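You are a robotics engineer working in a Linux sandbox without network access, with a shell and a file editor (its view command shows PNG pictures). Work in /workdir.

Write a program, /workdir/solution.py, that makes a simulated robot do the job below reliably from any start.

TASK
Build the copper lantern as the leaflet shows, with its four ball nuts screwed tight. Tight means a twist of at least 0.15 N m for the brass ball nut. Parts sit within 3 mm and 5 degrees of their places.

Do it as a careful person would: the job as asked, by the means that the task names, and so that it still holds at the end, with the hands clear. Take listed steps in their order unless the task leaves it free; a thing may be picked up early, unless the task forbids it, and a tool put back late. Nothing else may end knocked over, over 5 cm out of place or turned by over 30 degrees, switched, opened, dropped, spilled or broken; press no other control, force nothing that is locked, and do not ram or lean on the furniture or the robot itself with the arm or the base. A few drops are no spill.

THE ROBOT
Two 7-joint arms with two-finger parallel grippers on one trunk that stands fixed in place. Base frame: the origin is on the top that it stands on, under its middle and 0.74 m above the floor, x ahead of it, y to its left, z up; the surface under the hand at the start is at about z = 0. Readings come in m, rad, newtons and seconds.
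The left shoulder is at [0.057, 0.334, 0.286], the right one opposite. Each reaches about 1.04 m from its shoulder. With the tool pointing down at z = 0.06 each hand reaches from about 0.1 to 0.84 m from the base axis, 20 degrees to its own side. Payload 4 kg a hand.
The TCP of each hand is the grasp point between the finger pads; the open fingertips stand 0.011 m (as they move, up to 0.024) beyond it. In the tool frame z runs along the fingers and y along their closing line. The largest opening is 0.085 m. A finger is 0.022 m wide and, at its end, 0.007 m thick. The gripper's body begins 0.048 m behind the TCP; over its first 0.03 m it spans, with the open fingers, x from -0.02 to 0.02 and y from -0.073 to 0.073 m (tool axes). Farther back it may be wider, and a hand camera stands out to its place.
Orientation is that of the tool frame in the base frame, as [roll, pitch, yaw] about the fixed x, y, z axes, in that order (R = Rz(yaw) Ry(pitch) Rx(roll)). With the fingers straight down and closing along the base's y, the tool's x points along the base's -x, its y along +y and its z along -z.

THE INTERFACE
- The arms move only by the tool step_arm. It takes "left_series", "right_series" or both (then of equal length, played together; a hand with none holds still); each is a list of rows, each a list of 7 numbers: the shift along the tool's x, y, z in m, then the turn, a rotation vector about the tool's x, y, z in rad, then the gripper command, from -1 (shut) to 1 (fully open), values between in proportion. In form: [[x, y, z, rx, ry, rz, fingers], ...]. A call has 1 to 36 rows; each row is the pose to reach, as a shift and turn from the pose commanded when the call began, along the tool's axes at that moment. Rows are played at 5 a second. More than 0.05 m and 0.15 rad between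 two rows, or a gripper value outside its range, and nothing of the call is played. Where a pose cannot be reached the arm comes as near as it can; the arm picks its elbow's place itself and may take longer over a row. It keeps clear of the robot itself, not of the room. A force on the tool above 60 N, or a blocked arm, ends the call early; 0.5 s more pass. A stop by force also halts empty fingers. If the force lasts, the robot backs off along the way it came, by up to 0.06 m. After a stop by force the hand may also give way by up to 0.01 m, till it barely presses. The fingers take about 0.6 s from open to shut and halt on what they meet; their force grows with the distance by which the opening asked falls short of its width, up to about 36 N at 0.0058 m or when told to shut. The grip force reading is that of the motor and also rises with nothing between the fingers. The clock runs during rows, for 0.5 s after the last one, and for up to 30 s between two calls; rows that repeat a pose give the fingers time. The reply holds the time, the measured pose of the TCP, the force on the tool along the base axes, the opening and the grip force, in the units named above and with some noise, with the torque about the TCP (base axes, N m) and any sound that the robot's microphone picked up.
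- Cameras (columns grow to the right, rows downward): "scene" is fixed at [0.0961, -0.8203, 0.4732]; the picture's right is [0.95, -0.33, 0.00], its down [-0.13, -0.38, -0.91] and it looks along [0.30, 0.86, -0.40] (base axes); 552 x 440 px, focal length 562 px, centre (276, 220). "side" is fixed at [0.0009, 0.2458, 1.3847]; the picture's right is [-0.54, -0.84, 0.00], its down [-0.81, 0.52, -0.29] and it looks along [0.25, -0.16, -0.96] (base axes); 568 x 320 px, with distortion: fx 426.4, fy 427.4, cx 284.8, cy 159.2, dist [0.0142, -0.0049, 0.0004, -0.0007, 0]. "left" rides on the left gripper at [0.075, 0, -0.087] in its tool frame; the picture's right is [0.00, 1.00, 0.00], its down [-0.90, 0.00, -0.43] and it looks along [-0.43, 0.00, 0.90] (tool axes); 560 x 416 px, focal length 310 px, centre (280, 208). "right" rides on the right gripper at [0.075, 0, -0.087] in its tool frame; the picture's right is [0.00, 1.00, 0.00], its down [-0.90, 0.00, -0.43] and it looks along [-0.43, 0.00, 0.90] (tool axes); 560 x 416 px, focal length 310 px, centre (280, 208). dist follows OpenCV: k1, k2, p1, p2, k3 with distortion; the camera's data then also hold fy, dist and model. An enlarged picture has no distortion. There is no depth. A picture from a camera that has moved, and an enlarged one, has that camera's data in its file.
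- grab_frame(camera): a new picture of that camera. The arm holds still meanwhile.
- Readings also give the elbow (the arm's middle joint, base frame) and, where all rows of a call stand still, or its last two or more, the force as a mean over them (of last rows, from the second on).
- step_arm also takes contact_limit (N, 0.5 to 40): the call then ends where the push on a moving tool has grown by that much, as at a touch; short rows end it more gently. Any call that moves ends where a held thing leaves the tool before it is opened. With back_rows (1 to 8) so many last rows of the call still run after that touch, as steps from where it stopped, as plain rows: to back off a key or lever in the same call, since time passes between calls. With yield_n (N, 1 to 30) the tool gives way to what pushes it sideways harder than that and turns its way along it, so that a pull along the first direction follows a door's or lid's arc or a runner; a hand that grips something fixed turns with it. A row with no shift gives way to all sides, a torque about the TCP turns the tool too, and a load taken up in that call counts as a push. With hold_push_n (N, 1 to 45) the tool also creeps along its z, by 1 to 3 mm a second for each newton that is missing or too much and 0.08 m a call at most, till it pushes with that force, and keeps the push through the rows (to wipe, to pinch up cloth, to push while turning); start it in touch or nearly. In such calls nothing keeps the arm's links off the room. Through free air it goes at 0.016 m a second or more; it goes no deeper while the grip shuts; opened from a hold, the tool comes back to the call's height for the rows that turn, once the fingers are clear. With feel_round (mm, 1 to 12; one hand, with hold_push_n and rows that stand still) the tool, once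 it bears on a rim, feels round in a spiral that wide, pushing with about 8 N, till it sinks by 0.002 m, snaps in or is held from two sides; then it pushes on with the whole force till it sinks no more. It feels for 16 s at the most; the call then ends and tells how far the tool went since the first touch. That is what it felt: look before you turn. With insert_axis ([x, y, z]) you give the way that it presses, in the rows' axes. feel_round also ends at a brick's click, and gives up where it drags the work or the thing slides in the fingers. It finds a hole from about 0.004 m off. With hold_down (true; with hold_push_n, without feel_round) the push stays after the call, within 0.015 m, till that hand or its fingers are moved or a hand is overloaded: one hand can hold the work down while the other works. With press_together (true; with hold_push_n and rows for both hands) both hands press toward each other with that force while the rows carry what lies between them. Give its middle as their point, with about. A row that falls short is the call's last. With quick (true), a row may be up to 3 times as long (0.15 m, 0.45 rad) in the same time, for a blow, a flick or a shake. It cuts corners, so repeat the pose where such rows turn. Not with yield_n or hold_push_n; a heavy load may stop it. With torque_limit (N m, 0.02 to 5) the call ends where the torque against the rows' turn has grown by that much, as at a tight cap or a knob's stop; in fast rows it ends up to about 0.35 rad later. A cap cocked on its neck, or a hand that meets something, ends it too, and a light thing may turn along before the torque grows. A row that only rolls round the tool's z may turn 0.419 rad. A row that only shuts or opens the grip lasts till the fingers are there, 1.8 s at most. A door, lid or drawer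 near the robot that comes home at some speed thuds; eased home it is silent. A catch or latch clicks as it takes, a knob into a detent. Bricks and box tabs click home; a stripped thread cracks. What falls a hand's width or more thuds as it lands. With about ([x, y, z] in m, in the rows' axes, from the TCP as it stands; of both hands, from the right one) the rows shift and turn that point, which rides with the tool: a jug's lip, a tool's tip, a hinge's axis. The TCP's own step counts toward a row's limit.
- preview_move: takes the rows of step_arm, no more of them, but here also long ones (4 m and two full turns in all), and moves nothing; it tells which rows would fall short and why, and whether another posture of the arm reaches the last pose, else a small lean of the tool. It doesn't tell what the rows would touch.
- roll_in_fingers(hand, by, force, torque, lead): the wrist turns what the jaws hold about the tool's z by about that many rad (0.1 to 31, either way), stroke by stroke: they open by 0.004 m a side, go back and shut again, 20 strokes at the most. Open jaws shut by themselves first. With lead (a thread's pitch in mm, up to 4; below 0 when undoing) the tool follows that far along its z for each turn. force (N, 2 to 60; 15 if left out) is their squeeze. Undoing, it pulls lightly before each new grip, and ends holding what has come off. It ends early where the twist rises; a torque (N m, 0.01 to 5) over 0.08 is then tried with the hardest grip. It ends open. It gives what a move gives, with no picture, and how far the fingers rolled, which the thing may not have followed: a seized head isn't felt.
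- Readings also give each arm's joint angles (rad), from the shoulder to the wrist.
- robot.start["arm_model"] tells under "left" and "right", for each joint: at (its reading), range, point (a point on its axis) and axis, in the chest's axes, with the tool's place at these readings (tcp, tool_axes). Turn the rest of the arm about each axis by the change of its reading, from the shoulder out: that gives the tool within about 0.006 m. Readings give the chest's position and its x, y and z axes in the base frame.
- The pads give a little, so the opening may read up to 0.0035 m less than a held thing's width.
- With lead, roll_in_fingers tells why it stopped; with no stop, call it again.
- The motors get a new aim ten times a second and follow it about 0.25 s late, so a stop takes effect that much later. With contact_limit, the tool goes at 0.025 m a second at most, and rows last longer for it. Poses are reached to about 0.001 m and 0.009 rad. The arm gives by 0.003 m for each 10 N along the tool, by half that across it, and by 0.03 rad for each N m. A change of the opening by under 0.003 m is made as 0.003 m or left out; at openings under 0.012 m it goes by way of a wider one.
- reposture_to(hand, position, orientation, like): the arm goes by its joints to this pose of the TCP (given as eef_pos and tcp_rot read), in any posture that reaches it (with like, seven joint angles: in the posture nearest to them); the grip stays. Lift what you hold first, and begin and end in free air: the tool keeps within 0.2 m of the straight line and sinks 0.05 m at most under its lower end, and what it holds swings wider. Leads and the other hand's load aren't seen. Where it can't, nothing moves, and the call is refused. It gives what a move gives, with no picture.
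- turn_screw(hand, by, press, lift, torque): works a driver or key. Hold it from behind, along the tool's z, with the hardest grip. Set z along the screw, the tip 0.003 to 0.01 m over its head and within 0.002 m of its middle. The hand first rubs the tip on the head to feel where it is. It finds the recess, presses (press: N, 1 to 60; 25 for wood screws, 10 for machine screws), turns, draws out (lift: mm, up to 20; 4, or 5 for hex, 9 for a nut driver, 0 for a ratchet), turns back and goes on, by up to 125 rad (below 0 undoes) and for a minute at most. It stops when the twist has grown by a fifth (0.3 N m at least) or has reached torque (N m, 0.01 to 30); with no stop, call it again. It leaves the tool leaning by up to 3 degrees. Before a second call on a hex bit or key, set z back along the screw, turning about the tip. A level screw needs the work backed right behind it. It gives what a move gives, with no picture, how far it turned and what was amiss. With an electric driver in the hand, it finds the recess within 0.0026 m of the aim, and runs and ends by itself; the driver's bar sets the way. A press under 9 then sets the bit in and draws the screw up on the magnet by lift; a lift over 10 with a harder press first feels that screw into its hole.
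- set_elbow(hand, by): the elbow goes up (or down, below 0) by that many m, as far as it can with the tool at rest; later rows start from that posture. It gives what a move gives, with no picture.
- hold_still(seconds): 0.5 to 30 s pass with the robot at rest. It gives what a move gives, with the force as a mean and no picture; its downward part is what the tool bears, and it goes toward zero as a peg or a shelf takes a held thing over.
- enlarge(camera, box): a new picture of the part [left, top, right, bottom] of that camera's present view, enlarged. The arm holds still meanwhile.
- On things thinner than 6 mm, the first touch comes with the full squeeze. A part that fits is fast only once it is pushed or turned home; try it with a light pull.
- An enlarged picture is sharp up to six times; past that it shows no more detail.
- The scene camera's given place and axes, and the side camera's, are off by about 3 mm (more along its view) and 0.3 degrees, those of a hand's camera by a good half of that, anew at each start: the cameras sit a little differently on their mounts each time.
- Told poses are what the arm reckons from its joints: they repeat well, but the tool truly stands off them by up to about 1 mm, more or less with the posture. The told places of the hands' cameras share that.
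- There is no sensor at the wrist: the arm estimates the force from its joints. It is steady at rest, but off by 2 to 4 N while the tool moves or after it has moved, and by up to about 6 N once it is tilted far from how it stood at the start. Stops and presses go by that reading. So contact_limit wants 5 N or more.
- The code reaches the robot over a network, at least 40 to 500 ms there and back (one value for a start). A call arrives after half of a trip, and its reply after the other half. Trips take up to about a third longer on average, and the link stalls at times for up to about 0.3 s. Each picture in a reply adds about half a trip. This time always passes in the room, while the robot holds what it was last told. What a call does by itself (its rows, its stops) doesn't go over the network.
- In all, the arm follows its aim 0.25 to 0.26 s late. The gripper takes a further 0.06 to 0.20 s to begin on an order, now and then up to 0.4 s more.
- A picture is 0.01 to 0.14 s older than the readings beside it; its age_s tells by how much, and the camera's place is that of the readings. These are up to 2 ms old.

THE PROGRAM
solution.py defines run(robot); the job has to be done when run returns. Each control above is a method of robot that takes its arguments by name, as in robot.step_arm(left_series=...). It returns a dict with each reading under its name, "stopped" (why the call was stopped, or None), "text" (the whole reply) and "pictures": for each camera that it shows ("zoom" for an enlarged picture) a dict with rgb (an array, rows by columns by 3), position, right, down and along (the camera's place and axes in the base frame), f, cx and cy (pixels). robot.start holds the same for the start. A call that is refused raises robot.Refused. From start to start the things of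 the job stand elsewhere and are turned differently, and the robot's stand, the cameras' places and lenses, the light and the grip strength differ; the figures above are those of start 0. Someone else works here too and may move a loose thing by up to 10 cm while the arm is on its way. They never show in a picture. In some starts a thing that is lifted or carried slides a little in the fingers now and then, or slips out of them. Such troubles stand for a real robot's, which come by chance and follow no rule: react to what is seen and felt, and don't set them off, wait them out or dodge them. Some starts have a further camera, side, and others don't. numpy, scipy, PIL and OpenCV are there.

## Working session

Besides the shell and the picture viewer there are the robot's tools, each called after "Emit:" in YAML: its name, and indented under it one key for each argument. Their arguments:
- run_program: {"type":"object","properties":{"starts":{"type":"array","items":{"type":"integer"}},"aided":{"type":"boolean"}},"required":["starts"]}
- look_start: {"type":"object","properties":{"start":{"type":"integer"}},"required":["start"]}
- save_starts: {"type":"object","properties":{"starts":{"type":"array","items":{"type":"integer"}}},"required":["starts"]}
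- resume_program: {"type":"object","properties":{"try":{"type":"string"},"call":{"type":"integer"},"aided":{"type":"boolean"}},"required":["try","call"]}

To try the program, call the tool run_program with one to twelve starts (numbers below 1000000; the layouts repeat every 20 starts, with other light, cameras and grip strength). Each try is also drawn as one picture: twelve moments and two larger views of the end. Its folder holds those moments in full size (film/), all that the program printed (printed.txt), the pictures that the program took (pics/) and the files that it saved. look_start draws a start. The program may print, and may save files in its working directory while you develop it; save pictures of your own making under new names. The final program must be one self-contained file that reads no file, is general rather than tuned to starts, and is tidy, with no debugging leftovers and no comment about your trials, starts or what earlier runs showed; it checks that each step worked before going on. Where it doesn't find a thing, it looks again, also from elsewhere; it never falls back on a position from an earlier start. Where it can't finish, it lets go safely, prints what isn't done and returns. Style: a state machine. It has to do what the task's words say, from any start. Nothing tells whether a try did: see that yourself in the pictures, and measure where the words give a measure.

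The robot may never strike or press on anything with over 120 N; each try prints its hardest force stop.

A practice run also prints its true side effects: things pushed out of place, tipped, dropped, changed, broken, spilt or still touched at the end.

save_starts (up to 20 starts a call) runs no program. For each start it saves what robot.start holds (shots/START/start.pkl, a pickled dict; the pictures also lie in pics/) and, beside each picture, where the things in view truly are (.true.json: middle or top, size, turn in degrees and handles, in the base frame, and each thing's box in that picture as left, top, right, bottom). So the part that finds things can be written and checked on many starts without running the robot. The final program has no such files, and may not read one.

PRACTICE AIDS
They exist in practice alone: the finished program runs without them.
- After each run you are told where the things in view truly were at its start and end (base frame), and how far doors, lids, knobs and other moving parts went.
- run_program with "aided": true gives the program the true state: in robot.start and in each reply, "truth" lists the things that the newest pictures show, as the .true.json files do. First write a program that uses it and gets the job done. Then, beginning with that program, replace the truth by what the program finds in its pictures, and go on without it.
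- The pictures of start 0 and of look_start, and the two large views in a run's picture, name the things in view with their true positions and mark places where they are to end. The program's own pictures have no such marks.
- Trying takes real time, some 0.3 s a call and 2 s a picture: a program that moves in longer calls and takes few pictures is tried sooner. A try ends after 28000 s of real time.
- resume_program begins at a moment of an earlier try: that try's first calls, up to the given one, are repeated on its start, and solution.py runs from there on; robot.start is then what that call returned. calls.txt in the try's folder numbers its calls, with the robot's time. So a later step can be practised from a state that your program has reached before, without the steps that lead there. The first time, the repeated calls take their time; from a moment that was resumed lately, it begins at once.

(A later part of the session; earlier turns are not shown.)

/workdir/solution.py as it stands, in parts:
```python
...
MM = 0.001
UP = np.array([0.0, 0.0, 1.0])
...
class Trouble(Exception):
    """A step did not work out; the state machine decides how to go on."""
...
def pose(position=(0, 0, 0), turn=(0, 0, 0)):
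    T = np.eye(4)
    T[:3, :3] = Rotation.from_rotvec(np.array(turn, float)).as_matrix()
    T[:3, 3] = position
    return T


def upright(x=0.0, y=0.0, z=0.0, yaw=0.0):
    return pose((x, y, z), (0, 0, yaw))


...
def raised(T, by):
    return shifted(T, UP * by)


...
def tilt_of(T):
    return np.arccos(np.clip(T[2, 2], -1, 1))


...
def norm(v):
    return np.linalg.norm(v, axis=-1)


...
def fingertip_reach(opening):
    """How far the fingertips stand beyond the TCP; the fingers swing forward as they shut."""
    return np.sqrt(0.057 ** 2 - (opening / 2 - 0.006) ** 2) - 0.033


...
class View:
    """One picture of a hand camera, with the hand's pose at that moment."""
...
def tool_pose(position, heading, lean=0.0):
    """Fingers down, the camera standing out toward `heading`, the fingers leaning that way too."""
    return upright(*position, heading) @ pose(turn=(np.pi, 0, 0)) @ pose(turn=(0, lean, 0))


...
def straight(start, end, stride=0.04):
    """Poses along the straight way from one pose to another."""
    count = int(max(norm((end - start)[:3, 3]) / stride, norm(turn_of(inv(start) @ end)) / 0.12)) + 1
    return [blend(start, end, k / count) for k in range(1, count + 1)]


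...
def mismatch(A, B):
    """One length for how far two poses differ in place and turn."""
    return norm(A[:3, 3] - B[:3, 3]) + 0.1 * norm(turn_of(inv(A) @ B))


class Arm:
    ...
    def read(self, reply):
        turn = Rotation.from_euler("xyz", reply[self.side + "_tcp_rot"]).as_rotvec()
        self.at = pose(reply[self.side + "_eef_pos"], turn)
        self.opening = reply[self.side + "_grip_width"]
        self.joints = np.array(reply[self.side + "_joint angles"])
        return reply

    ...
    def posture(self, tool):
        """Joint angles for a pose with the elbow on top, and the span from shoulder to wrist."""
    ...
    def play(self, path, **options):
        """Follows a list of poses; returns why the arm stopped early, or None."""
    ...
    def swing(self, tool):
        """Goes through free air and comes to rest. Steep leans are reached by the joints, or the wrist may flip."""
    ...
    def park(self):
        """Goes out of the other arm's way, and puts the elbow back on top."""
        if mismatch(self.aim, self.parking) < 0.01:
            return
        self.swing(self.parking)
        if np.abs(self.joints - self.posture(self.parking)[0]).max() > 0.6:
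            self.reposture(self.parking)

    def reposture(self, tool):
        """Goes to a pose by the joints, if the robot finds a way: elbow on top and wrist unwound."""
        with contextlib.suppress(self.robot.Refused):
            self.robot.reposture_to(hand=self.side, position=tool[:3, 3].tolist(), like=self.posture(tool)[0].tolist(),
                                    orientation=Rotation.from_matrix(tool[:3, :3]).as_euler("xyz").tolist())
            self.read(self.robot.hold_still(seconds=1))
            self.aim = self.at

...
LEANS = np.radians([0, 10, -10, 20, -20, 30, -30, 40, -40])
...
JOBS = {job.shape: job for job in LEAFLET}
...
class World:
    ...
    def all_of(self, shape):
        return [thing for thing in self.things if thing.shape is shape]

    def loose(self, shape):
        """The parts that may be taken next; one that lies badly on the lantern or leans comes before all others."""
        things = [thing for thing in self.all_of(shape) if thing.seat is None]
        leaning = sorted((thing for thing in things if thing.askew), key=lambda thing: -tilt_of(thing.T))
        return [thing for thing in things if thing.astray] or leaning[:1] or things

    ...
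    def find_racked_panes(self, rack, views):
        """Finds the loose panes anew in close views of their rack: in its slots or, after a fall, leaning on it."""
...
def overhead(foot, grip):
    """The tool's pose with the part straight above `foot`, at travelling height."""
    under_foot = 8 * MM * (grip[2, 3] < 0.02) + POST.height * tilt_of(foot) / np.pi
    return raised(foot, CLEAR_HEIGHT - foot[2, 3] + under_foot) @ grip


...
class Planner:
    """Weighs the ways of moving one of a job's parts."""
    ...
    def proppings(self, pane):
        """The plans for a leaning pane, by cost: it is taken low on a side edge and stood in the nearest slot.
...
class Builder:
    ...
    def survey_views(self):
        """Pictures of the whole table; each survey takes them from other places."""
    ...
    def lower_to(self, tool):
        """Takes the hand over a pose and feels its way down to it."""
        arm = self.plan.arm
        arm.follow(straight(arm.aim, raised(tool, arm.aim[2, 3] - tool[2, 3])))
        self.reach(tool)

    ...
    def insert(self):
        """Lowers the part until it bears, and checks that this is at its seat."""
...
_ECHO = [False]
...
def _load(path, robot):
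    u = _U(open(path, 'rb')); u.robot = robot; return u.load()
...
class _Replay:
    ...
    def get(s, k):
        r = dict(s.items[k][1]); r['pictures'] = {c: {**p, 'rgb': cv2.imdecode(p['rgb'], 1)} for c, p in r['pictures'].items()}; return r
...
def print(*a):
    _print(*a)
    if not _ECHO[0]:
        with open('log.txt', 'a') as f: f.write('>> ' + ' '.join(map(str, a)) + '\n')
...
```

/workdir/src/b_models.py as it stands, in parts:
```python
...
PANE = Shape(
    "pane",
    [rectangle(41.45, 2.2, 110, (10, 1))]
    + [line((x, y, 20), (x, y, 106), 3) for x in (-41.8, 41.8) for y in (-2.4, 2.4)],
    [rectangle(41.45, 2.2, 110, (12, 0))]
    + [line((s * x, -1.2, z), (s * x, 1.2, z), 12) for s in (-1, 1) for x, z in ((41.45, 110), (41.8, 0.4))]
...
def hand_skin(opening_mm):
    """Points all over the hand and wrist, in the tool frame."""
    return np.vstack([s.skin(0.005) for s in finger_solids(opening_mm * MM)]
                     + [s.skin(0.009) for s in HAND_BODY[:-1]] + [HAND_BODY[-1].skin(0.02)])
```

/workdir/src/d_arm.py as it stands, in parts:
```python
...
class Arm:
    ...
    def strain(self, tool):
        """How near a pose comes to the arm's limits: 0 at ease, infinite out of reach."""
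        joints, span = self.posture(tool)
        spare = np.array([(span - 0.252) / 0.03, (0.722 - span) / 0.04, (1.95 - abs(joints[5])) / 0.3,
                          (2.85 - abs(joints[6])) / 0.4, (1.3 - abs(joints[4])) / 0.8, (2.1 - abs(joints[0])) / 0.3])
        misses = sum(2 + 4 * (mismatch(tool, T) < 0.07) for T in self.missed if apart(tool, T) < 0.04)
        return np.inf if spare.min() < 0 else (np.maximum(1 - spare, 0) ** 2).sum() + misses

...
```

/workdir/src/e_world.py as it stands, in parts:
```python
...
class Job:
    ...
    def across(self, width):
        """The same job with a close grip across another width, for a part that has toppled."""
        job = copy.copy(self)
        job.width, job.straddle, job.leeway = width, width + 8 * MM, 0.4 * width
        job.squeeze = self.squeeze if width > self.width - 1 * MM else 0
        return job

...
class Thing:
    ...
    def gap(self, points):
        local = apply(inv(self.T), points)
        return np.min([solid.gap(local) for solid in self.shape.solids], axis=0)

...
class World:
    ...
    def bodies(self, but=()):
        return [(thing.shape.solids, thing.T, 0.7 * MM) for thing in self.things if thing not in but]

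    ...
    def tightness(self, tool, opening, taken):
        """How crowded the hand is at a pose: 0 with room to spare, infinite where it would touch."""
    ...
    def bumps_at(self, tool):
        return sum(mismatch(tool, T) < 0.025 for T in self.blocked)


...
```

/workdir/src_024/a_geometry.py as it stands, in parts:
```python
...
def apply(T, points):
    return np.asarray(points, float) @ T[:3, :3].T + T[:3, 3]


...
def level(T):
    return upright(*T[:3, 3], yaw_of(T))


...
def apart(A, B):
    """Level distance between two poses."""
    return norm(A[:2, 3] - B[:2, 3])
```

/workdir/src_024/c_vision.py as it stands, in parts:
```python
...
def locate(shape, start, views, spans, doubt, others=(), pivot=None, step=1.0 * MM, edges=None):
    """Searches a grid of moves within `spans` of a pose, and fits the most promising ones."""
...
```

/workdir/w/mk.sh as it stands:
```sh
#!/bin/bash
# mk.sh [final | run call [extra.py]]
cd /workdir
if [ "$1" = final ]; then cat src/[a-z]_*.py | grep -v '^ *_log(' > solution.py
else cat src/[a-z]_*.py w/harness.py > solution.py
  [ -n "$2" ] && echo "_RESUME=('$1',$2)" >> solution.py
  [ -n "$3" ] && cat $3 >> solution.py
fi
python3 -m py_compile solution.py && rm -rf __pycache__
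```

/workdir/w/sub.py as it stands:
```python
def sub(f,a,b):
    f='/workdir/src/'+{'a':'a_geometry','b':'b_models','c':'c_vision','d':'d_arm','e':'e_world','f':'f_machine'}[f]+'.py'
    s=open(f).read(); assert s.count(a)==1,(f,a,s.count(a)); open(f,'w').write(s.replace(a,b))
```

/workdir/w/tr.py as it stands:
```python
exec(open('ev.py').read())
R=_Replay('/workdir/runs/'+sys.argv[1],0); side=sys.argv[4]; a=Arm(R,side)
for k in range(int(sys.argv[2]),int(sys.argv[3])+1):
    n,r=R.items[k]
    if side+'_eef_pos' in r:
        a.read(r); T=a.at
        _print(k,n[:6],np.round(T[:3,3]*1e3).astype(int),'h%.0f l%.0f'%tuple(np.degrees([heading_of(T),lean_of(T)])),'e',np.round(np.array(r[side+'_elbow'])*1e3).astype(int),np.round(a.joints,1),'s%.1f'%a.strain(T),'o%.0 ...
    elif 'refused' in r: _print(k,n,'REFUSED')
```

```bash
cd /workdir; for s in 144 153; do echo "=== $s"; grep -v " locate \| fit " runs/029_start$s/log.txt | sed 's/np.float64//g; s/array//g' | cut -c1-300 | head -48; done; for s in 134 147 151 152 155 159; do grep -E "prop|END|examined" runs/029_start$s/log.txt; done; cd w; python3 tr.py 029_start153 88 135 left | head -40
```

```text
=== 144
TEST 144 /workdir/runs/029_start144
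#0 t=0 SURVEY
#43 t=97 CHOOSE
#44 t=97 APPROACH pane left cost 1.2 lean 0  [379.8  -83.35   6.01]
#50 t=135 GRASP
#53 t=138 LIFT
  #54 step_arm: stopped in row 9 (left hand): the held thing left the tool; the commanded pose is now the measured one
>> LIFT: left arm: stopped in row 9 (left hand): the held thing left the tool; the commanded pose is now the measured one
#54 t=140 RECOVER
#57 t=145 SURVEY
  panes [('0.16/424', ([  0.06, -80.03,   5.05]), (0.07)), ('0.90/433', ([ -0.06, -24.  ,   4.73]), (0.0)), ('0.90/433', ([-0.27, 24.44,  4.93]), (0.01)), ('0.91/434', ([-0.17, 72.55,  4.81]), (0.01))]
  panes [('0.57/228', ([  2.18, -49.84,   6.9 ]), (0.24)), ('0.43/380', ([ -2.76, -64.24,  21.24]), (0.87))]
#86 t=218 CHOOSE
>> CHOOSE: neither arm can move the pane
#86 t=218 RECOVER
#86 t=218 SURVEY
  panes [('0.18/430', ([ -2.74, -70.8 ,   6.38]), (0.12)), ('0.87/430', ([ -0.08, -23.97,   4.83]), (0.0)), ('0.88/431', ([-0.37, 24.42,  4.98]), (0.01)), ('0.90/434', ([-0.18, 72.41,  4.86]), (0.01))]
  panes [('0.36/459', ([ -0.35, -89.8 ,  27.8 ]), (0.69)), ('0.64/347', ([  0.11, -71.81,  13.07]), (0.77))]
#119 t=303 CHOOSE
  #122 preview_move: left hand would fall short: row 16, 17, 18 (row 16: joint 6 at its end (1 is at the shoulder); short by 0.007 m and 0.105 rad; another posture of the arm reaches the last pose)
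  #123 preview_move: left hand would fall short: row 15, 16, 17, 18 (row 15: joint 6 at its end (1 is at the shoulder); short by 0.036 m and 0.087 rad; another posture of the arm reaches the last pose)
  #124 preview_move: right hand would fall short: row 5, 6, 7, 8, 9, 10, 11, 12, 13, 14, 15 (row 5: joint 6 at its end (1 is at the shoulder); short by 0.004 m and 0.017 rad; another posture of the arm reaches the last pose)
  #125 preview_move: right hand would fall short: row 6, 7, 8, 9, 10, 11, 12, 13, 14 (row 6: joint 4, 6 at its end (1 is at the shoulder); short by 0.109 m and 0.14 rad; another posture of the arm reaches the last pose)
>> CHOOSE: neither arm can move the pane
#125 t=314 RECOVER
#125 t=314 SURVEY
  panes [('0.20/420', ([ -0.87, -68.63,   3.49]), (0.19)), ('0.84/430', ([ -0.1 , -24.21,   4.2 ]), (0.0)), ('0.85/433', ([-0.14, 24.17,  4.51]), (0.01)), ('0.85/434', ([-0.05, 71.42,  4.53]), (0.0))]
  panes [('0.43/276', ([ -0.68, -85.31,  21.18]), (0.59)), ('0.48/370', ([ -1.84, -58.26,  28.81]), (0.94))]
#152 t=378 CHOOSE
#153 t=378 APPROACH pane right cost 1.2 lean 0  [ 379.32 -225.77    5.57]
#158 t=395 GRASP
#161 t=398 LIFT
#163 t=402 CARRY
>> CARRY: FORCED drop (4.5, 0.12, 15)
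#170 t=417 RECOVER
#173 t=423 SURVEY
  panes [('0.18/407', ([  0.36, -79.2 ,   3.32]), (0.08)), ('0.86/430', ([  0.33, -24.08,   4.58]), (0.0)), ('0.78/433', ([-0.49, 24.94,  5.35]), (0.11)), ('0.17/420', ([-0.4 , 73.8 ,  3.51]), (0.14))]
  panes [('0.34/222', ([ -0.89, -80.41,  18.42]), (0.54)), ('0.77/346', ([  0.04, -69.63,  16.35]), (0.91)), ('0.16/389', ([ 5.99, 61.88, 25.  ]), (0.65)), ('0.76/391', ([ 0.42, 63.47, 17.16]), (0.43))]
#205 t=498 CHOOSE
  #208 preview_move: left hand would fall short: row 16, 17, 18 (row 16: joint 6 at its end (1 is at the shoulder); short by 0.006 m and 0.105 rad; another posture of the arm reaches the last pose)
  #209 preview_move: left hand would fall short: row 17, 18, 19 (row 17: joint 6 at its end (1 is at the shoulder); short by 0.005 m and 0.087 rad; another posture of the arm reaches the last pose)
  #210 preview_move: right hand would fall short: row 5, 6, 7, 8, 9, 10, 11, 12, 13, 14, 15 (row 5: joint 6 at its end (1 is at the shoulder); short by 0.172 m and 0.209 rad; another posture of the arm reaches the last pose)
  #211 preview_move: right hand would fall short: row 4, 5, 6, 7, 8, 9, 10, 11, 12, 13, 14, 15 (row 4: joint 6 at its end (1 is at the shoulder); short by 0.03 m and 0.122 rad; another posture of the arm reaches the last pose)
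>> CHOOSE: neither arm can move the pane
#211 t=509 RECOVER
#211 t=509 SURVEY
  panes [('0.17/424', ([ -1.04, -75.08,   6.68]), (0.07)), ('0.88/433', ([ -0.37, -23.8 ,   4.61]), (0.01)), ('0.78/433', ([-0.42, 25.16,  5.16]), (0.11)), ('0.17/430', ([ 0.11, 72.59,  6.86]), (0.19))]
  panes [('0.31/209', ([ -0.3 , -85.58,  22.91]), (0.6)), ('0.51/346', ([  0.74, -75.45,  12.69]), (0.69)), ('0.15/366', ([-1.68, 68.86, 23.08]), (0.53)), ('0.81/417', ([ 0.33, 64.88, 17.54]), (0.45))]
=== 153
TEST 153 /workdir/runs/029_start153
#0 t=0 SURVEY
#43 t=100 CHOOSE
#45 t=125 APPROACH pane right cost 1.3 lean 0  [ 332.88 -223.73    5.14]
#50 t=141 GRASP
#52 t=143 LIFT
#54 t=147 CARRY
>> CARRY: FORCED drop (6, 0.12, 15)
#61 t=162 RECOVER
#64 t=169 SURVEY
  panes [('0.91/431', ([ -0.15, -71.47,   5.56]), (0.0)), ('0.91/429', ([ -0.71, -24.12,   5.54]), (0.01)), ('0.77/430', ([ 0.03, 22.81,  9.61]), (0.06)), ('0.25/419', ([-0.38, 73.  ,  1.98]), (0.19))]
  panes [('0.11/416', ([ 3.67, 55.  , 26.7 ]), (0.71)), ('0.80/275', ([ 0.45, 66.62, 19.69]), (0.51))]
#93 t=251 CHOOSE
  #98 preview_move: right hand would fall short: row 17, 18, 19 (row 17: joint 4 at its end (1 is at the shoulder); short by 0.004 m and 0.0 rad; no clear posture reaches the last pose from here; it does with the tool turned by [-0.192, 0.07, -0.175] rad about the base axes)
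  #99 preview_move: right hand would fall short: row 17, 18, 19 (row 17: joint 4 at its end (1 is at the shoulder); short by 0.007 m and 0.0 rad; no clear posture reaches the last pose from here; it does with the tool turned by [-0.192, -0.122, -0.122] rad about the base axes)
  #100 preview_move: right hand would fall short: row 17, 18, 19 (row 17: joint 4 at its end (1 is at the shoulder); short by 0.008 m and 0.0 rad; no clear posture reaches the last pose from here; it does with the tool turned by [-0.192, -0.122, -0.122] rad about the base axes)
  #101 preview_move: right hand would fall short: row 17, 18, 19 (row 17: joint 4 at its end (1 is at the shoulder); short by 0.008 m and 0.0 rad; no clear posture reaches the last pose from here; it does with the tool turned by [-0.192, 0.07, -0.175] rad about the base axes)
  #102 preview_move: left hand would fall short: row 19 (row 19: the arm would meet the robot's body; short by 0.048 m and 0.0 rad; another posture of the arm reaches the last pose)
#103 t=268 PROP_UP
  prop left cost 7.8 lean 40 [54.85 -0.   42.29] tilt 0.51
#112 t=297 INSERT
  touched False at -1.0 mm
#113 t=302 RELEASE
#116 t=309 SURVEY
>> SURVEY: left arm: the arm fell short
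#117 t=314 RECOVER
#117 t=314 SURVEY
>> SURVEY: left arm: the arm fell short
#118 t=315 RECOVER
#118 t=315 SURVEY
>> SURVEY: left arm: the arm fell short
#119 t=316 RECOVER
#119 t=316 SURVEY
>> SURVEY: left arm: the arm fell short
#120 t=317 RECOVER
#120 t=317 SURVEY
>> SURVEY: left arm: the arm fell short
#121 t=318 RECOVER
#121 t=318 SURVEY
>> SURVEY: left arm: the arm fell short
#122 t=318 RECOVER
#122 t=318 SURVEY
>> SURVEY: left arm: the arm fell short
#123 t=319 RECOVER
#123 t=319 SURVEY
>> SURVEY: left arm: the arm fell short
#124 t=320 RECOVER
#124 t=320 SURVEY
  examined candle holder [  14.3  -208.53   -0.06] share 0.81/578 [  13.23 -209.05   18.13] 0.0
END 0 1 4 APPROACH
  prop left cost 8.1 lean 40 [54.85 -0.   42.29] tilt 0.41
  prop left cost 2.0 lean -40 [54.85  0.   63.29] tilt 0.10
END 0 4 4 APPROACH
  prop left cost 7.5 lean 40 [54.85 -0.   48.29] tilt 0.51
  prop right cost 6.7 lean 40 [54.85 -0.   63.29] tilt 0.10
END 0 4 4 APPROACH
  prop right cost 2.1 lean -40 [-54.85  -0.    48.29] tilt 0.47
  prop right cost 1.1 lean -40 [-54.85  -0.    63.29] tilt 0.10
END 0 4 4 APPROACH
  prop right cost 2.1 lean -40 [-54.85  -0.    48.29] tilt 0.42
  prop right cost 0.7 lean -40 [-54.85  -0.    63.29] tilt 0.10
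END 0 4 4 APPROACH
  prop right cost 2.1 lean -40 [-54.85  -0.    48.29] tilt 0.49
  prop right cost 0.6 lean -40 [-54.85  -0.    63.29] tilt 0.10
END 0 4 4 APPROACH
88 step_a [ 359 -156  215] h-101 l-0 e [202 101 609] [ 1.   0.7  0.   1.2 -0.   1.3  0.8] s0.0 o85 
90 step_a [ 358 -156  215] h-16 l-0 e [162  75 605] [ 1.2  0.7  0.4  1.2 -0.3  1.3 -0.6] s0.0 o85 
92 step_a [ 359 -156  215] h67 l-0 e [127  46 589] [ 1.4  0.8  0.7  1.2 -0.5  1.4 -1.9] s0.0 o85 
94 step_a [328 550 381] h-78 l0 e [114 320 703] [ 0.4  0.1  1.2  1.6 -0.1  1.5  2.2] s0.0 o85 
95 step_a [330 550 380] h-78 l-0 e [117 319 703] [ 0.4  0.1  1.2  1.6 -0.1  1.5  2.2] s0.0 o85 
96 repost [330 550 380] h-78 l0 e [ 86 355 705] [-0.6  0.1  0.1  1.5 -0.   1.5  2.1] s0.0 o85 
97 hold_s [330 550 380] h-78 l0 e [ 86 355 705] [-0.6  0.1  0.1  1.5 -0.   1.5  2.1] s0.0 o85 
104 step_a [ 270 -175  224] h-21 l40 e [ -8 164 666] [ 2.   0.4  0.8  2.2 -0.1 -0.1 -1. ] s0.9 o13 
105 step_a [ 274 -177  228] h-21 l40 e [-11 163 666] [ 2.   0.4  0.9  2.2 -0.1 -0.1 -1. ] s0.9 o13 
106 step_a [ 274 -177  228] h-21 l40 e [-11 163 666] [ 2.   0.4  0.9  2.2 -0.1 -0.1 -1. ] s0.9 o13 
107 step_a [ 274 -177   57] h-21 l40 e [ 12  10 555] [ 1.7  0.9  0.5  2.2 -0.1 -0.6 -1.2] s0.0 o13 
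108 step_a [ 274 -177   58] h-21 l40 e [ 12  10 555] [ 1.7  0.9  0.5  2.2 -0.1 -0.6 -1.2] s0.0 o13 
109 step_a [ 291 -184   57] h-21 l40 e [ 25   7 554] [ 1.7  0.9  0.5  2.2 -0.1 -0.6 -1.2] s0.0 o13 
110 step_a [ 291 -184   57] h-21 l41 e [ 24   7 554] [ 1.7  0.9  0.5  2.2 -0.1 -0.6 -1.2] s0.0 o5 
111 step_a [ 282 -208   64] h-20 l40 e [ 57  19 570] [ 1.6  0.8  0.2  1.8 -1.9 -0.6  0.9] sinf o5 
113 step_a [ 282 -208   48] h-20 l40 e [ 53  10 559] [ 1.6  0.9  0.2  1.8 -1.9 -0.5  0.8] sinf o5 
114 step_a [ 282 -208   48] h-20 l40 e [ 54   9 558] [ 1.6  0.9  0.2  1.8 -1.9 -0.5  0.8] sinf o8 
115 step_a [ 282 -208   48] h-20 l40 e [ 54   9 558] [ 1.6  0.9  0.2  1.8 -1.9 -0.5  0.8] sinf o13 
116 step_a [ 282 -207  213] h-20 l40 e [ 85 110 644] [ 1.5  0.6 -0.   1.7 -2.2 -0.8  1.4] s0.3 o13 
117 step_a [268 351 358] h-81 l5 e [251 642 494] [ 2.1 -1.1  0.5  1.9 -2.6 -2.   3.1] s0.0 o85 
118 step_a [267 351 359] h-81 l5 e [250 640 497] [ 2.1 -1.1  0.5  1.9 -2.6 -2.   3.1] s0.0 o85 
119 step_a [266 352 358] h-82 l5 e [249 641 497] [ 2.1 -1.1  0.5  1.9 -2.6 -2.1  3.1] s0.0 o85 
120 step_a [265 352 358] h-82 l5 e [249 641 497] [ 2.1 -1.1  0.5  1.9 -2.6 -2.   3.1] s0.0 o85 
121 step_a [264 352 358] h-82 l5 e [248 642 497] [ 2.1 -1.1  0.5  1.9 -2.6 -2.   3.1] s0.0 o85 
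122 step_a [264 353 358] h-81 l5 e [248 642 496] [ 2.1 -1.1  0.5  1.9 -2.6 -2.1  3.1] s0.0 o85 
123 step_a [264 353 358] h-82 l5 e [247 642 497] [ 2.1 -1.1  0.5  1.9 -2.6 -2.1  3.1] s0.0 o85 
124 step_a [263 353 357] h-82 l5 e [247 643 496] [ 2.1 -1.1  0.5  1.9 -2.6 -2.   3.1] s0.0 o85 
125 step_a [262 354 357] h-82 l5 e [246 644 496] [ 2.1 -1.1  0.5  1.9 -2.6 -2.   3.1] s0.0 o85 
126 step_a [261 354 357] h-81 l5 e [245 644 496] [ 2.1 -1.1  0.5  1.9 -2.6 -2.   3.1] s0.0 o85 
127 step_a [261 355 357] h-82 l5 e [245 644 497] [ 2.1 -1.1  0.5  1.9 -2.6 -2.1  3.1] s0.0 o85 
128 step_a [259 355 357] h-82 l5 e [244 644 497] [ 2.1 -1.1  0.5  1.9 -2.6 -2.   3.1] s0.0 o85 
129 step_a [258 355 357] h-82 l5 e [243 644 497] [ 2.1 -1.1  0.5  1.9 -2.6 -2.   3.1] s0.0 o85 
130 step_a [259 356 357] h-82 l5 e [243 645 496] [ 2.1 -1.1  0.5  1.9 -2.6 -2.1  3.1] s0.0 o85 
131 step_a [257 356 356] h-82 l5 e [242 646 496] [ 2.1 -1.1  0.5  1.9 -2.6 -2.   3.1] s0.0 o85 
132 step_a [257 356 356] h-82 l4 e [243 644 497] [ 2.1 -1.1  0.5  1.9 -2.6 -2.1  3.1] s0.0 o85 
133 step_a [256 358 356] h-82 l4 e [242 645 497] [ 2.1 -1.1  0.5  1.9 -2.6 -2.1  3.1] s0.0 o85 
134 step_a [255 358 356] h-82 l4 e [241 646 497] [ 2.1 -1.1  0.5  2.  -2.6 -2.1  3.1] s0.0 o85 
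135 step_a [254 358 356] h-82 l4 e [241 646 497] [ 2.1 -1.1  0.5  2.  -2.6 -2.   3.1] s0.0 o85 
```

View /workdir/runs/029_start144/film.png

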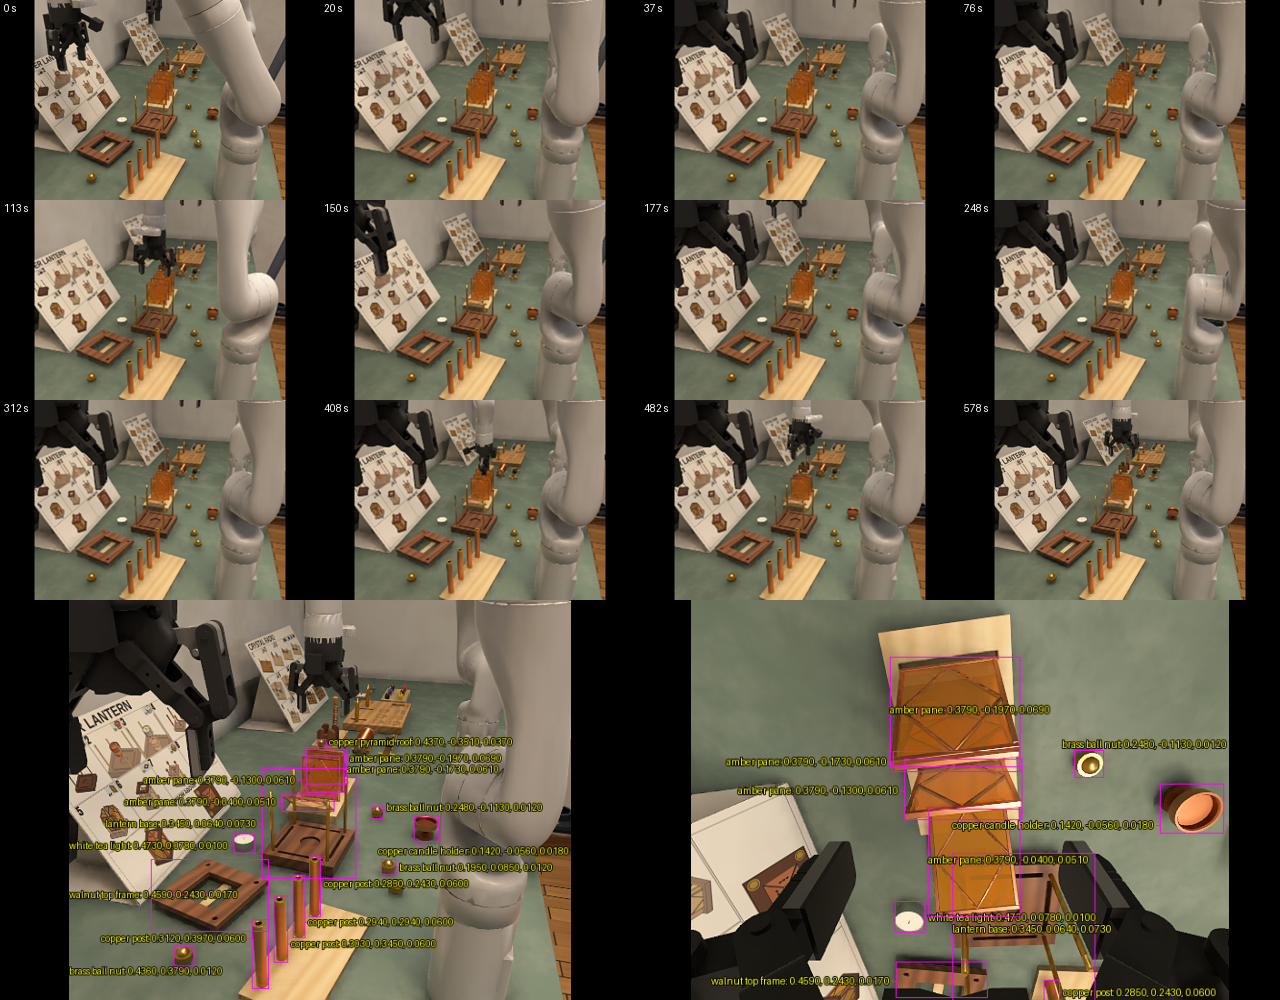

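```bash
cd /workdir; cat > /tmp/e.py <<'E'
import sys; sys.path.insert(0,'w')
from sub import sub
sub('d', """        \"\"\"Goes out of the other arm's way, and puts the elbow back on top.\"\"\"
        if mismatch(self.aim, self.parking) < 0.01:
            return
        self.swing(self.parking)
        if np.abs(self.joints - self.posture(self.parking)[0]).max() > 0.6:
            self.reposture(self.parking)
""", """        \"\"\"Goes out of the other arm's way and puts the elbow back on top. A twisted arm rises and goes by its joints.\"\"\"
        if mismatch(self.aim, self.parking) < 0.01:
            return
        try:
            self.swing(self.parking)
        except Trouble:
            self.play(straight(self.aim, raised(self.aim, self.parking[2, 3] - self.aim[2, 3])))
        if np.abs(self.joints - self.posture(self.parking)[0]).max() > 0.6:
            self.reposture(self.parking)
        if mismatch(self.aim, self.parking) > 0.03:
            raise Trouble(f"the {self.side} arm does not get out of the way")
""".replace("Goes out of the other arm's way and puts the elbow back on top. A twisted arm rises and goes by its joints.","Goes out of the other arm's way and puts the elbow back on top; a twisted arm gets there by its joints."))
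sub('f', """                arm.reposture(arm.parking)
        views = self.survey_views()
""", """                arm.reposture(arm.parking)
        for arm in self.arms:
            arm.park()
        views = self.survey_views()
""")
sub('e', """        for leans, spans in (([0], (0, 0, 0, 0.17, 0, 0)), ([-0.45, 0.45], (3 * MM, 24 * MM, 0, 0.22, 0, 0.04))):
""", """        for leans, spans in (([0], (0, 0, 0, 0.17, 0, 0)),
                             ([-0.85, -0.45, 0.45, 0.85], (3 * MM, 24 * MM, 0, 0.22, 0, 0.04))):
""")
sub('e', """        \"\"\"The plans for a leaning pane, by cost: it is taken low on a side edge and stood in the nearest slot.
""", """        \"\"\"The plans for a leaning pane, by cost: it is taken by its top or a side edge and stood in the nearest slot.
""")
sub('e', """        for arm, side, z, heading in itertools.product(self.arms, (1, -1), (24, 30, 45), (0, np.pi)):
            tip = tool_pose((side * 39.5 * MM, 0, z * MM), heading, -side * np.cos(heading) * LEANS.max())
            grip = tip @ pose(-UP * fingertip_reach(job.width))
            tool = pane.T @ grip
""", """        tips = [tool_pose((side * 39.5 * MM, 0, z * MM), heading, -side * np.cos(heading) * LEANS.max())
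                for side, z, heading in itertools.product((1, -1), (24, 30, 45, 80), (0, np.pi))]
        grips = job.grips(0) + [tip @ pose(-UP * fingertip_reach(job.width)) for tip in tips]
        for arm, grip in itertools.product(self.arms, grips):
            tool = pane.T @ grip
""")
sub('f', """        \"\"\"Reaches in from the side for a leaning pane, and turns it upright about its foot.\"\"\"
        plan, arm, pane = self.plan, self.plan.arm, self.plan.thing
        beside = pane.T @ upright(np.sign(plan.grip[0, 3]) * 18 * MM)
        arm.asked = plan.job.straddle
        arm.swing(overhead(beside, plan.grip))
        self.lower_to(beside @ plan.grip)
""", """        \"\"\"Slides the fingers onto a leaning pane, and turns it upright about its foot.\"\"\"
        plan, arm, pane = self.plan, self.plan.arm, self.plan.thing
        before = pane.T @ plan.grip @ pose(-UP * (plan.job.depth + 5 * MM))
        arm.asked = plan.job.straddle
        arm.swing(raised(before, (overhead(pane.T, plan.grip) - before)[2, 3]))
        self.lower_to(before)
""")
E
python3 /tmp/e.py; w/mk.sh "" "" w/x_pane.py; cat > /tmp/h3.py <<'E'
import sys, glob, time
sys.path.insert(0,'/workdir')
import solution as S, numpy as np, cv2
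S._ECHO[0]=False
for run,call in (('029_start144',86),('029_start144',119),('029_start144',152),('029_start144',205),('029_start153',93),('028_start146',92)):
    folder='/workdir/runs/'+run
    rob=S._Replay(folder,call); S._ROBOT[0]=rob
    b,st=S._load(glob.glob(folder+'/ck/%04d_CHOOSE.pkl'%call)[0],rob)
    w=b.world; vs=[]
    for k in sorted(rob.items):
        n,r=rob.items[k]
        if k>call: break
        if 'left_tcp_rot' in r:
            for a in b.arms: a.read(r)
        if n!='enlarge' or k<call-14: continue
        r=rob.get(k); p=r['pictures']['zoom']
        a=min(b.arms,key=lambda a:np.linalg.norm(a.at[:3,3]-np.array(p['position'])))
        vs.append(S.View(p,a.lens,a.at,0.085))
    t=time.time(); w.find_racked_panes(w.all_of(S.PANE_RACK)[0],vs[-4:]); print(run,call,'%.1fs'%(time.time()-t)); print([l for l in S._LOG if 'panes' in l][-1])
    P=S.Planner(w,b.arms,S.JOBS[S.PANE]); pane=w.loose(S.PANE)[0]
    print('  tilt',S.tilt_of(pane.T),[(p.arm.side,round(p.cost,1),np.round(p.grip[:3,3]*1e3)) for p in P.proppings(pane)[:5]] if pane.askew else None)
E
cd /tmp && python3 /tmp/h3.py | sed 's/np.float64//g; s/array//g'
```

```text
029_start144 86 3.7s
  panes [('0.36/468', ([ -0.1 , -86.41,  30.12]), (0.63)), ('0.52/202', ([  2.29, -49.93,   6.55]), (0.24)), ('0.44/375', ([ -2.72, -64.27,  21.11]), (0.86)), ('0.62/325', ([  0.38, -78.01,   6.96]), (0.74))]
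  tilt 0.7393416217011733 [('left', (64.5), ([-55.,  -0.,  63.])), ('left', (64.6), ([-55.,  -0.,  98.])), ('left', (70.2), ([-55.,   0.,  98.])), ('left', (70.4), ([-55.,   0.,  63.])), ('right', (72.7), ([-55.,  -0.,  98.]))]
029_start144 119 3.3s
  panes [('0.35/477', ([ -0.02, -93.23,  35.12]), (0.71)), ('0.32/424', ([ -0.34, -90.63,  28.1 ]), (0.7)), ('0.62/350', ([  0.  , -71.29,  13.48]), (0.78)), ('0.63/334', ([  0.49, -78.28,   6.8 ]), (0.73))]
  tilt 0.7328030500018168 [('left', (64.6), ([-55.,  -0.,  63.])), ('left', (64.6), ([-55.,  -0.,  98.])), ('right', (72.7), ([-55.,  -0.,  98.])), ('right', (73.2), ([-55.,  -0.,  63.])), ('right', (73.5), ([-55.,   0.,  98.]))]
029_start144 152 3.4s
  panes [('0.33/477', ([ -1.41, -87.21,  39.49]), (0.64)), ('0.43/276', ([ -0.71, -85.96,  21.56]), (0.59)), ('0.44/371', ([ -2.58, -64.59,  20.8 ]), (0.86)), ('0.65/331', ([  0.25, -72.67,  11.9 ]), (0.77))]
  tilt 0.7709254629881047 [('left', (64.6), ([-55.,  -0.,  63.])), ('left', (64.6), ([-55.,  -0.,  98.])), ('left', (70.1), ([-55.,   0.,  98.])), ('left', (70.3), ([-55.,   0.,  63.])), ('right', (72.7), ([-55.,  -0.,  98.]))]
029_start144 205 5.9s
  panes [('0.30/377', ([ -5.9 , -68.26,  19.66]), (1.22)), ('0.44/310', ([  3.91, -50.77,   6.5 ]), (0.26)), ('0.44/349', ([  0.97, -73.72,  13.71]), (0.72)), ('0.68/342', ([  0.3 , -71.07,  13.2 ]), (0.79)), ('0.18/388', ([ 5.72, 59.1 , 33.03]), (0.66)), ('0.17/375', ([ 3.15, 55.57, 22.98]), (0.68)), ('0.75/405', ([ 0.44, 64.89, 17.52]), (0.45)), ('0.49/413', ([-0.1 , 73.03, 11.09]), (0.49))]
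  tilt 0.7853993712611304 [('left', (64.5), ([-55.,  -0.,  63.])), ('left', (64.6), ([-55.,  -0.,  98.])), ('left', (70.1), ([-55.,   0.,  98.])), ('left', (70.1), ([-55.,   0.,  63.])), ('right', (72.7), ([-55.,  -0.,  98.]))]
029_start153 93 3.5s
  panes [('0.08/233', ([ 1.18, 81.36,  8.79]), (1.07)), ('0.13/414', ([ 3.48, 53.85, 27.91]), (0.71)), ('0.80/269', ([ 0.42, 66.66, 19.41]), (0.51)), ('0.72/296', ([-1.1 , 71.11, 22.1 ]), (0.56))]
  tilt 0.511381523604639 [('right', (7.0), ([55.,  0., 48.])), ('right', (7.0), ([55., -0., 48.])), ('right', (7.2), ([55., -0., 42.])), ('right', (7.5), ([55.,  0., 42.])), ('left', (7.7), ([55., -0., 48.]))]
028_start146 92 0.9s
  panes []
  tilt 0.09828598903489733 [('right', (1.0), ([-55.,  -0.,  98.])), ('right', (1.1), ([-55.,  -0.,  63.])), ('right', (3.0), ([-55.,  -0.,  48.])), ('right', (4.3), ([-55.,  -0.,  42.])), ('left', (15.6), ([-55.,   0.,  63.]))]
```

```bash
cd /workdir; cat > /tmp/e.py <<'E'
import sys; sys.path.insert(0,'w')
from sub import sub
sub('e', """            starts = [slot @ pose(UP * 12 * MM * bool(lean), (lean, 0, 0)) for slot in slots for lean in leans
                      if all(apart(slot, pane.T) > 0.02 for pane in self.all_of(PANE))]
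            matches = [locate(PANE, T, views, spans, doubt, self.bodies(), step=2 * MM) for T in starts]
""", """            starts = [slot @ pose(UP * 13 * MM * bool(lean), (lean, 0, 0)) for slot in slots for lean in leans
                      if all(apart(slot, pane.T) > 0.02 for pane in self.all_of(PANE))]
            matches = [locate(PANE, T, views, spans, doubt, self.bodies(), level(T), 2 * MM) for T in starts]
""")
E
python3 /tmp/e.py; w/mk.sh "" "" w/x_pane.py; cat >> /tmp/h3.py <<'E'
job=S.JOBS[S.PANE].across(S.JOBS[S.PANE].width)
for g in job.grips(0):
    tool=pane.T@g; pts=S.apply(tool,S.hand_skin(round(job.straddle*1e3)))
    print(w.tightness(tool,job.straddle,pane),sorted((t.gap(pts).min()*1e3,t.shape.name+('*' if t is pane else '')) for t in w.things)[:3],[a.strain(tool) for a in b.arms],w.bumps_at(tool))
E
cd /tmp && python3 /tmp/h3.py | sed 's/np.float64//g; s/array//g'; grep -n "def level" -A4 /workdir/src/a_geometry.py;  grep -n "def yaw_of" -A4 /workdir/src/a_geometry.py
```

```text
029_start144 86 3.7s
  panes [('0.31/446', ([ -0.52, -82.14,  22.48]), (0.6)), ('0.46/219', ([ -0.79, -73.12,  15.19]), (0.46)), ('0.41/382', ([ -1.57, -63.12,  21.21]), (0.78)), ('0.75/297', ([  0.09, -67.93,  16.83]), (0.95))]
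  tilt 0.9483107154659364 [('left', (64.7), ([-55.,  -0.,  98.])), ('left', (64.9), ([-55.,  -0.,  63.])), ('left', (69.8), ([-55.,   0.,  63.])), ('left', (70.4), ([-55.,   0.,  98.])), ('right', (72.7), ([-55.,  -0.,  98.]))]
029_start144 119 3.3s
  panes [('0.30/453', ([ -0.56, -87.25,  23.13]), (0.67)), ('0.45/207', ([  0.04, -71.57,  14.74]), (0.45)), ('0.46/337', ([  0.3 , -73.69,  14.76]), (0.71)), ('0.76/293', ([  0.01, -68.08,  16.48]), (0.95))]
  tilt 0.9458102112583113 [('left', (64.7), ([-55.,  -0.,  98.])), ('left', (65.0), ([-55.,  -0.,  63.])), ('left', (69.9), ([-55.,   0.,  63.])), ('left', (70.4), ([-55.,   0.,  98.])), ('right', (72.7), ([-55.,  -0.,  98.]))]
029_start144 152 3.3s
  panes [('0.28/465', ([  0.01, -75.7 ,  23.54]), (0.55)), ('0.51/232', ([  3.49, -76.79,  16.18]), (0.5)), ('0.41/373', ([ -1.02, -64.42,  21.08]), (0.84)), ('0.76/291', ([  0.06, -68.2 ,  16.55]), (0.94))]
  tilt 0.9441232936725279 [('left', (64.7), ([-55.,  -0.,  98.])), ('left', (64.9), ([-55.,  -0.,  63.])), ('left', (69.9), ([-55.,   0.,  63.])), ('left', (70.4), ([-55.,   0.,  98.])), ('right', (72.7), ([-55.,  -0.,  98.]))]
029_start144 205 5.8s
  panes [('0.37/384', ([  0.86, -54.7 ,  18.18]), (1.08)), ('0.44/219', ([ -0.37, -72.36,  14.63]), (0.45)), ('0.47/368', ([ -1.41, -62.82,  21.08]), (0.78)), ('0.77/299', ([  0.12, -68.65,  17.69]), (0.95)), ('0.15/318', ([-1.66, 56.34, 18.82]), (0.9)), ('0.16/294', ([-0.8 , 95.29, 22.05]), (0.32)), ('0.82/460', ([ 0.1 , 68.29, 19.44]), (0.48)), ('0.76/302', ([-0.18, 68.8 , 18.68]), (0.49))]
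  tilt 0.9463774880043619 [('left', (64.8), ([-55.,  -0.,  98.])), ('left', (64.8), ([-55.,  -0.,  63.])), ('left', (69.7), ([-55.,   0.,  63.])), ('left', (70.6), ([-55.,   0.,  98.])), ('right', (72.7), ([-55.,  -0.,  98.]))]
029_start153 93 3.0s
  panes [('0.13/391', ([ 3.98, 54.72, 20.38]), (0.84)), ('0.13/396', ([ 1.34, 48.45, 19.43]), (0.69)), ('0.80/280', ([ 0.45, 66.67, 19.44]), (0.51)), ('0.61/122', ([-0.71, 70.61, 14.25]), (0.5))]
  tilt 0.5114899424466924 [('right', (7.0), ([55., -0., 48.])), ('right', (7.0), ([55.,  0., 48.])), ('right', (7.2), ([55., -0., 42.])), ('right', (7.5), ([55.,  0., 42.])), ('left', (7.7), ([55., -0., 48.]))]
028_start146 92 0.9s
  panes []
  tilt 0.09826749746072862 [('right', (1.0), ([-55.,  -0.,  98.])), ('right', (1.1), ([-55.,  -0.,  63.])), ('right', (3.0), ([-55.,  -0.,  48.])), ('right', (4.3), ([-55.,  -0.,  42.])), ('left', (15.6), ([-55.,   0.,  63.]))]
inf [((-1.0627154898306261), 'pane'), ((3.9529411764705618), 'pane*'), ((25.99701785672194), 'pane')] [(0.0), inf] 0
inf [((-1.0842741948139527), 'pane'), ((3.9529411764705618), 'pane*'), ((25.99701785672194), 'pane')] [(0.0), (0.03249196037507132)] 0
66:def level(T):
67-    return upright(*T[:3, 3], yaw_of(T))
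68-
69-
70-def grounded(T):
62:def yaw_of(T):
63-    return np.arctan2(T[1, 0] - T[0, 1], T[0, 0] + T[1, 1])
64-
65-
66-def level(T):
```

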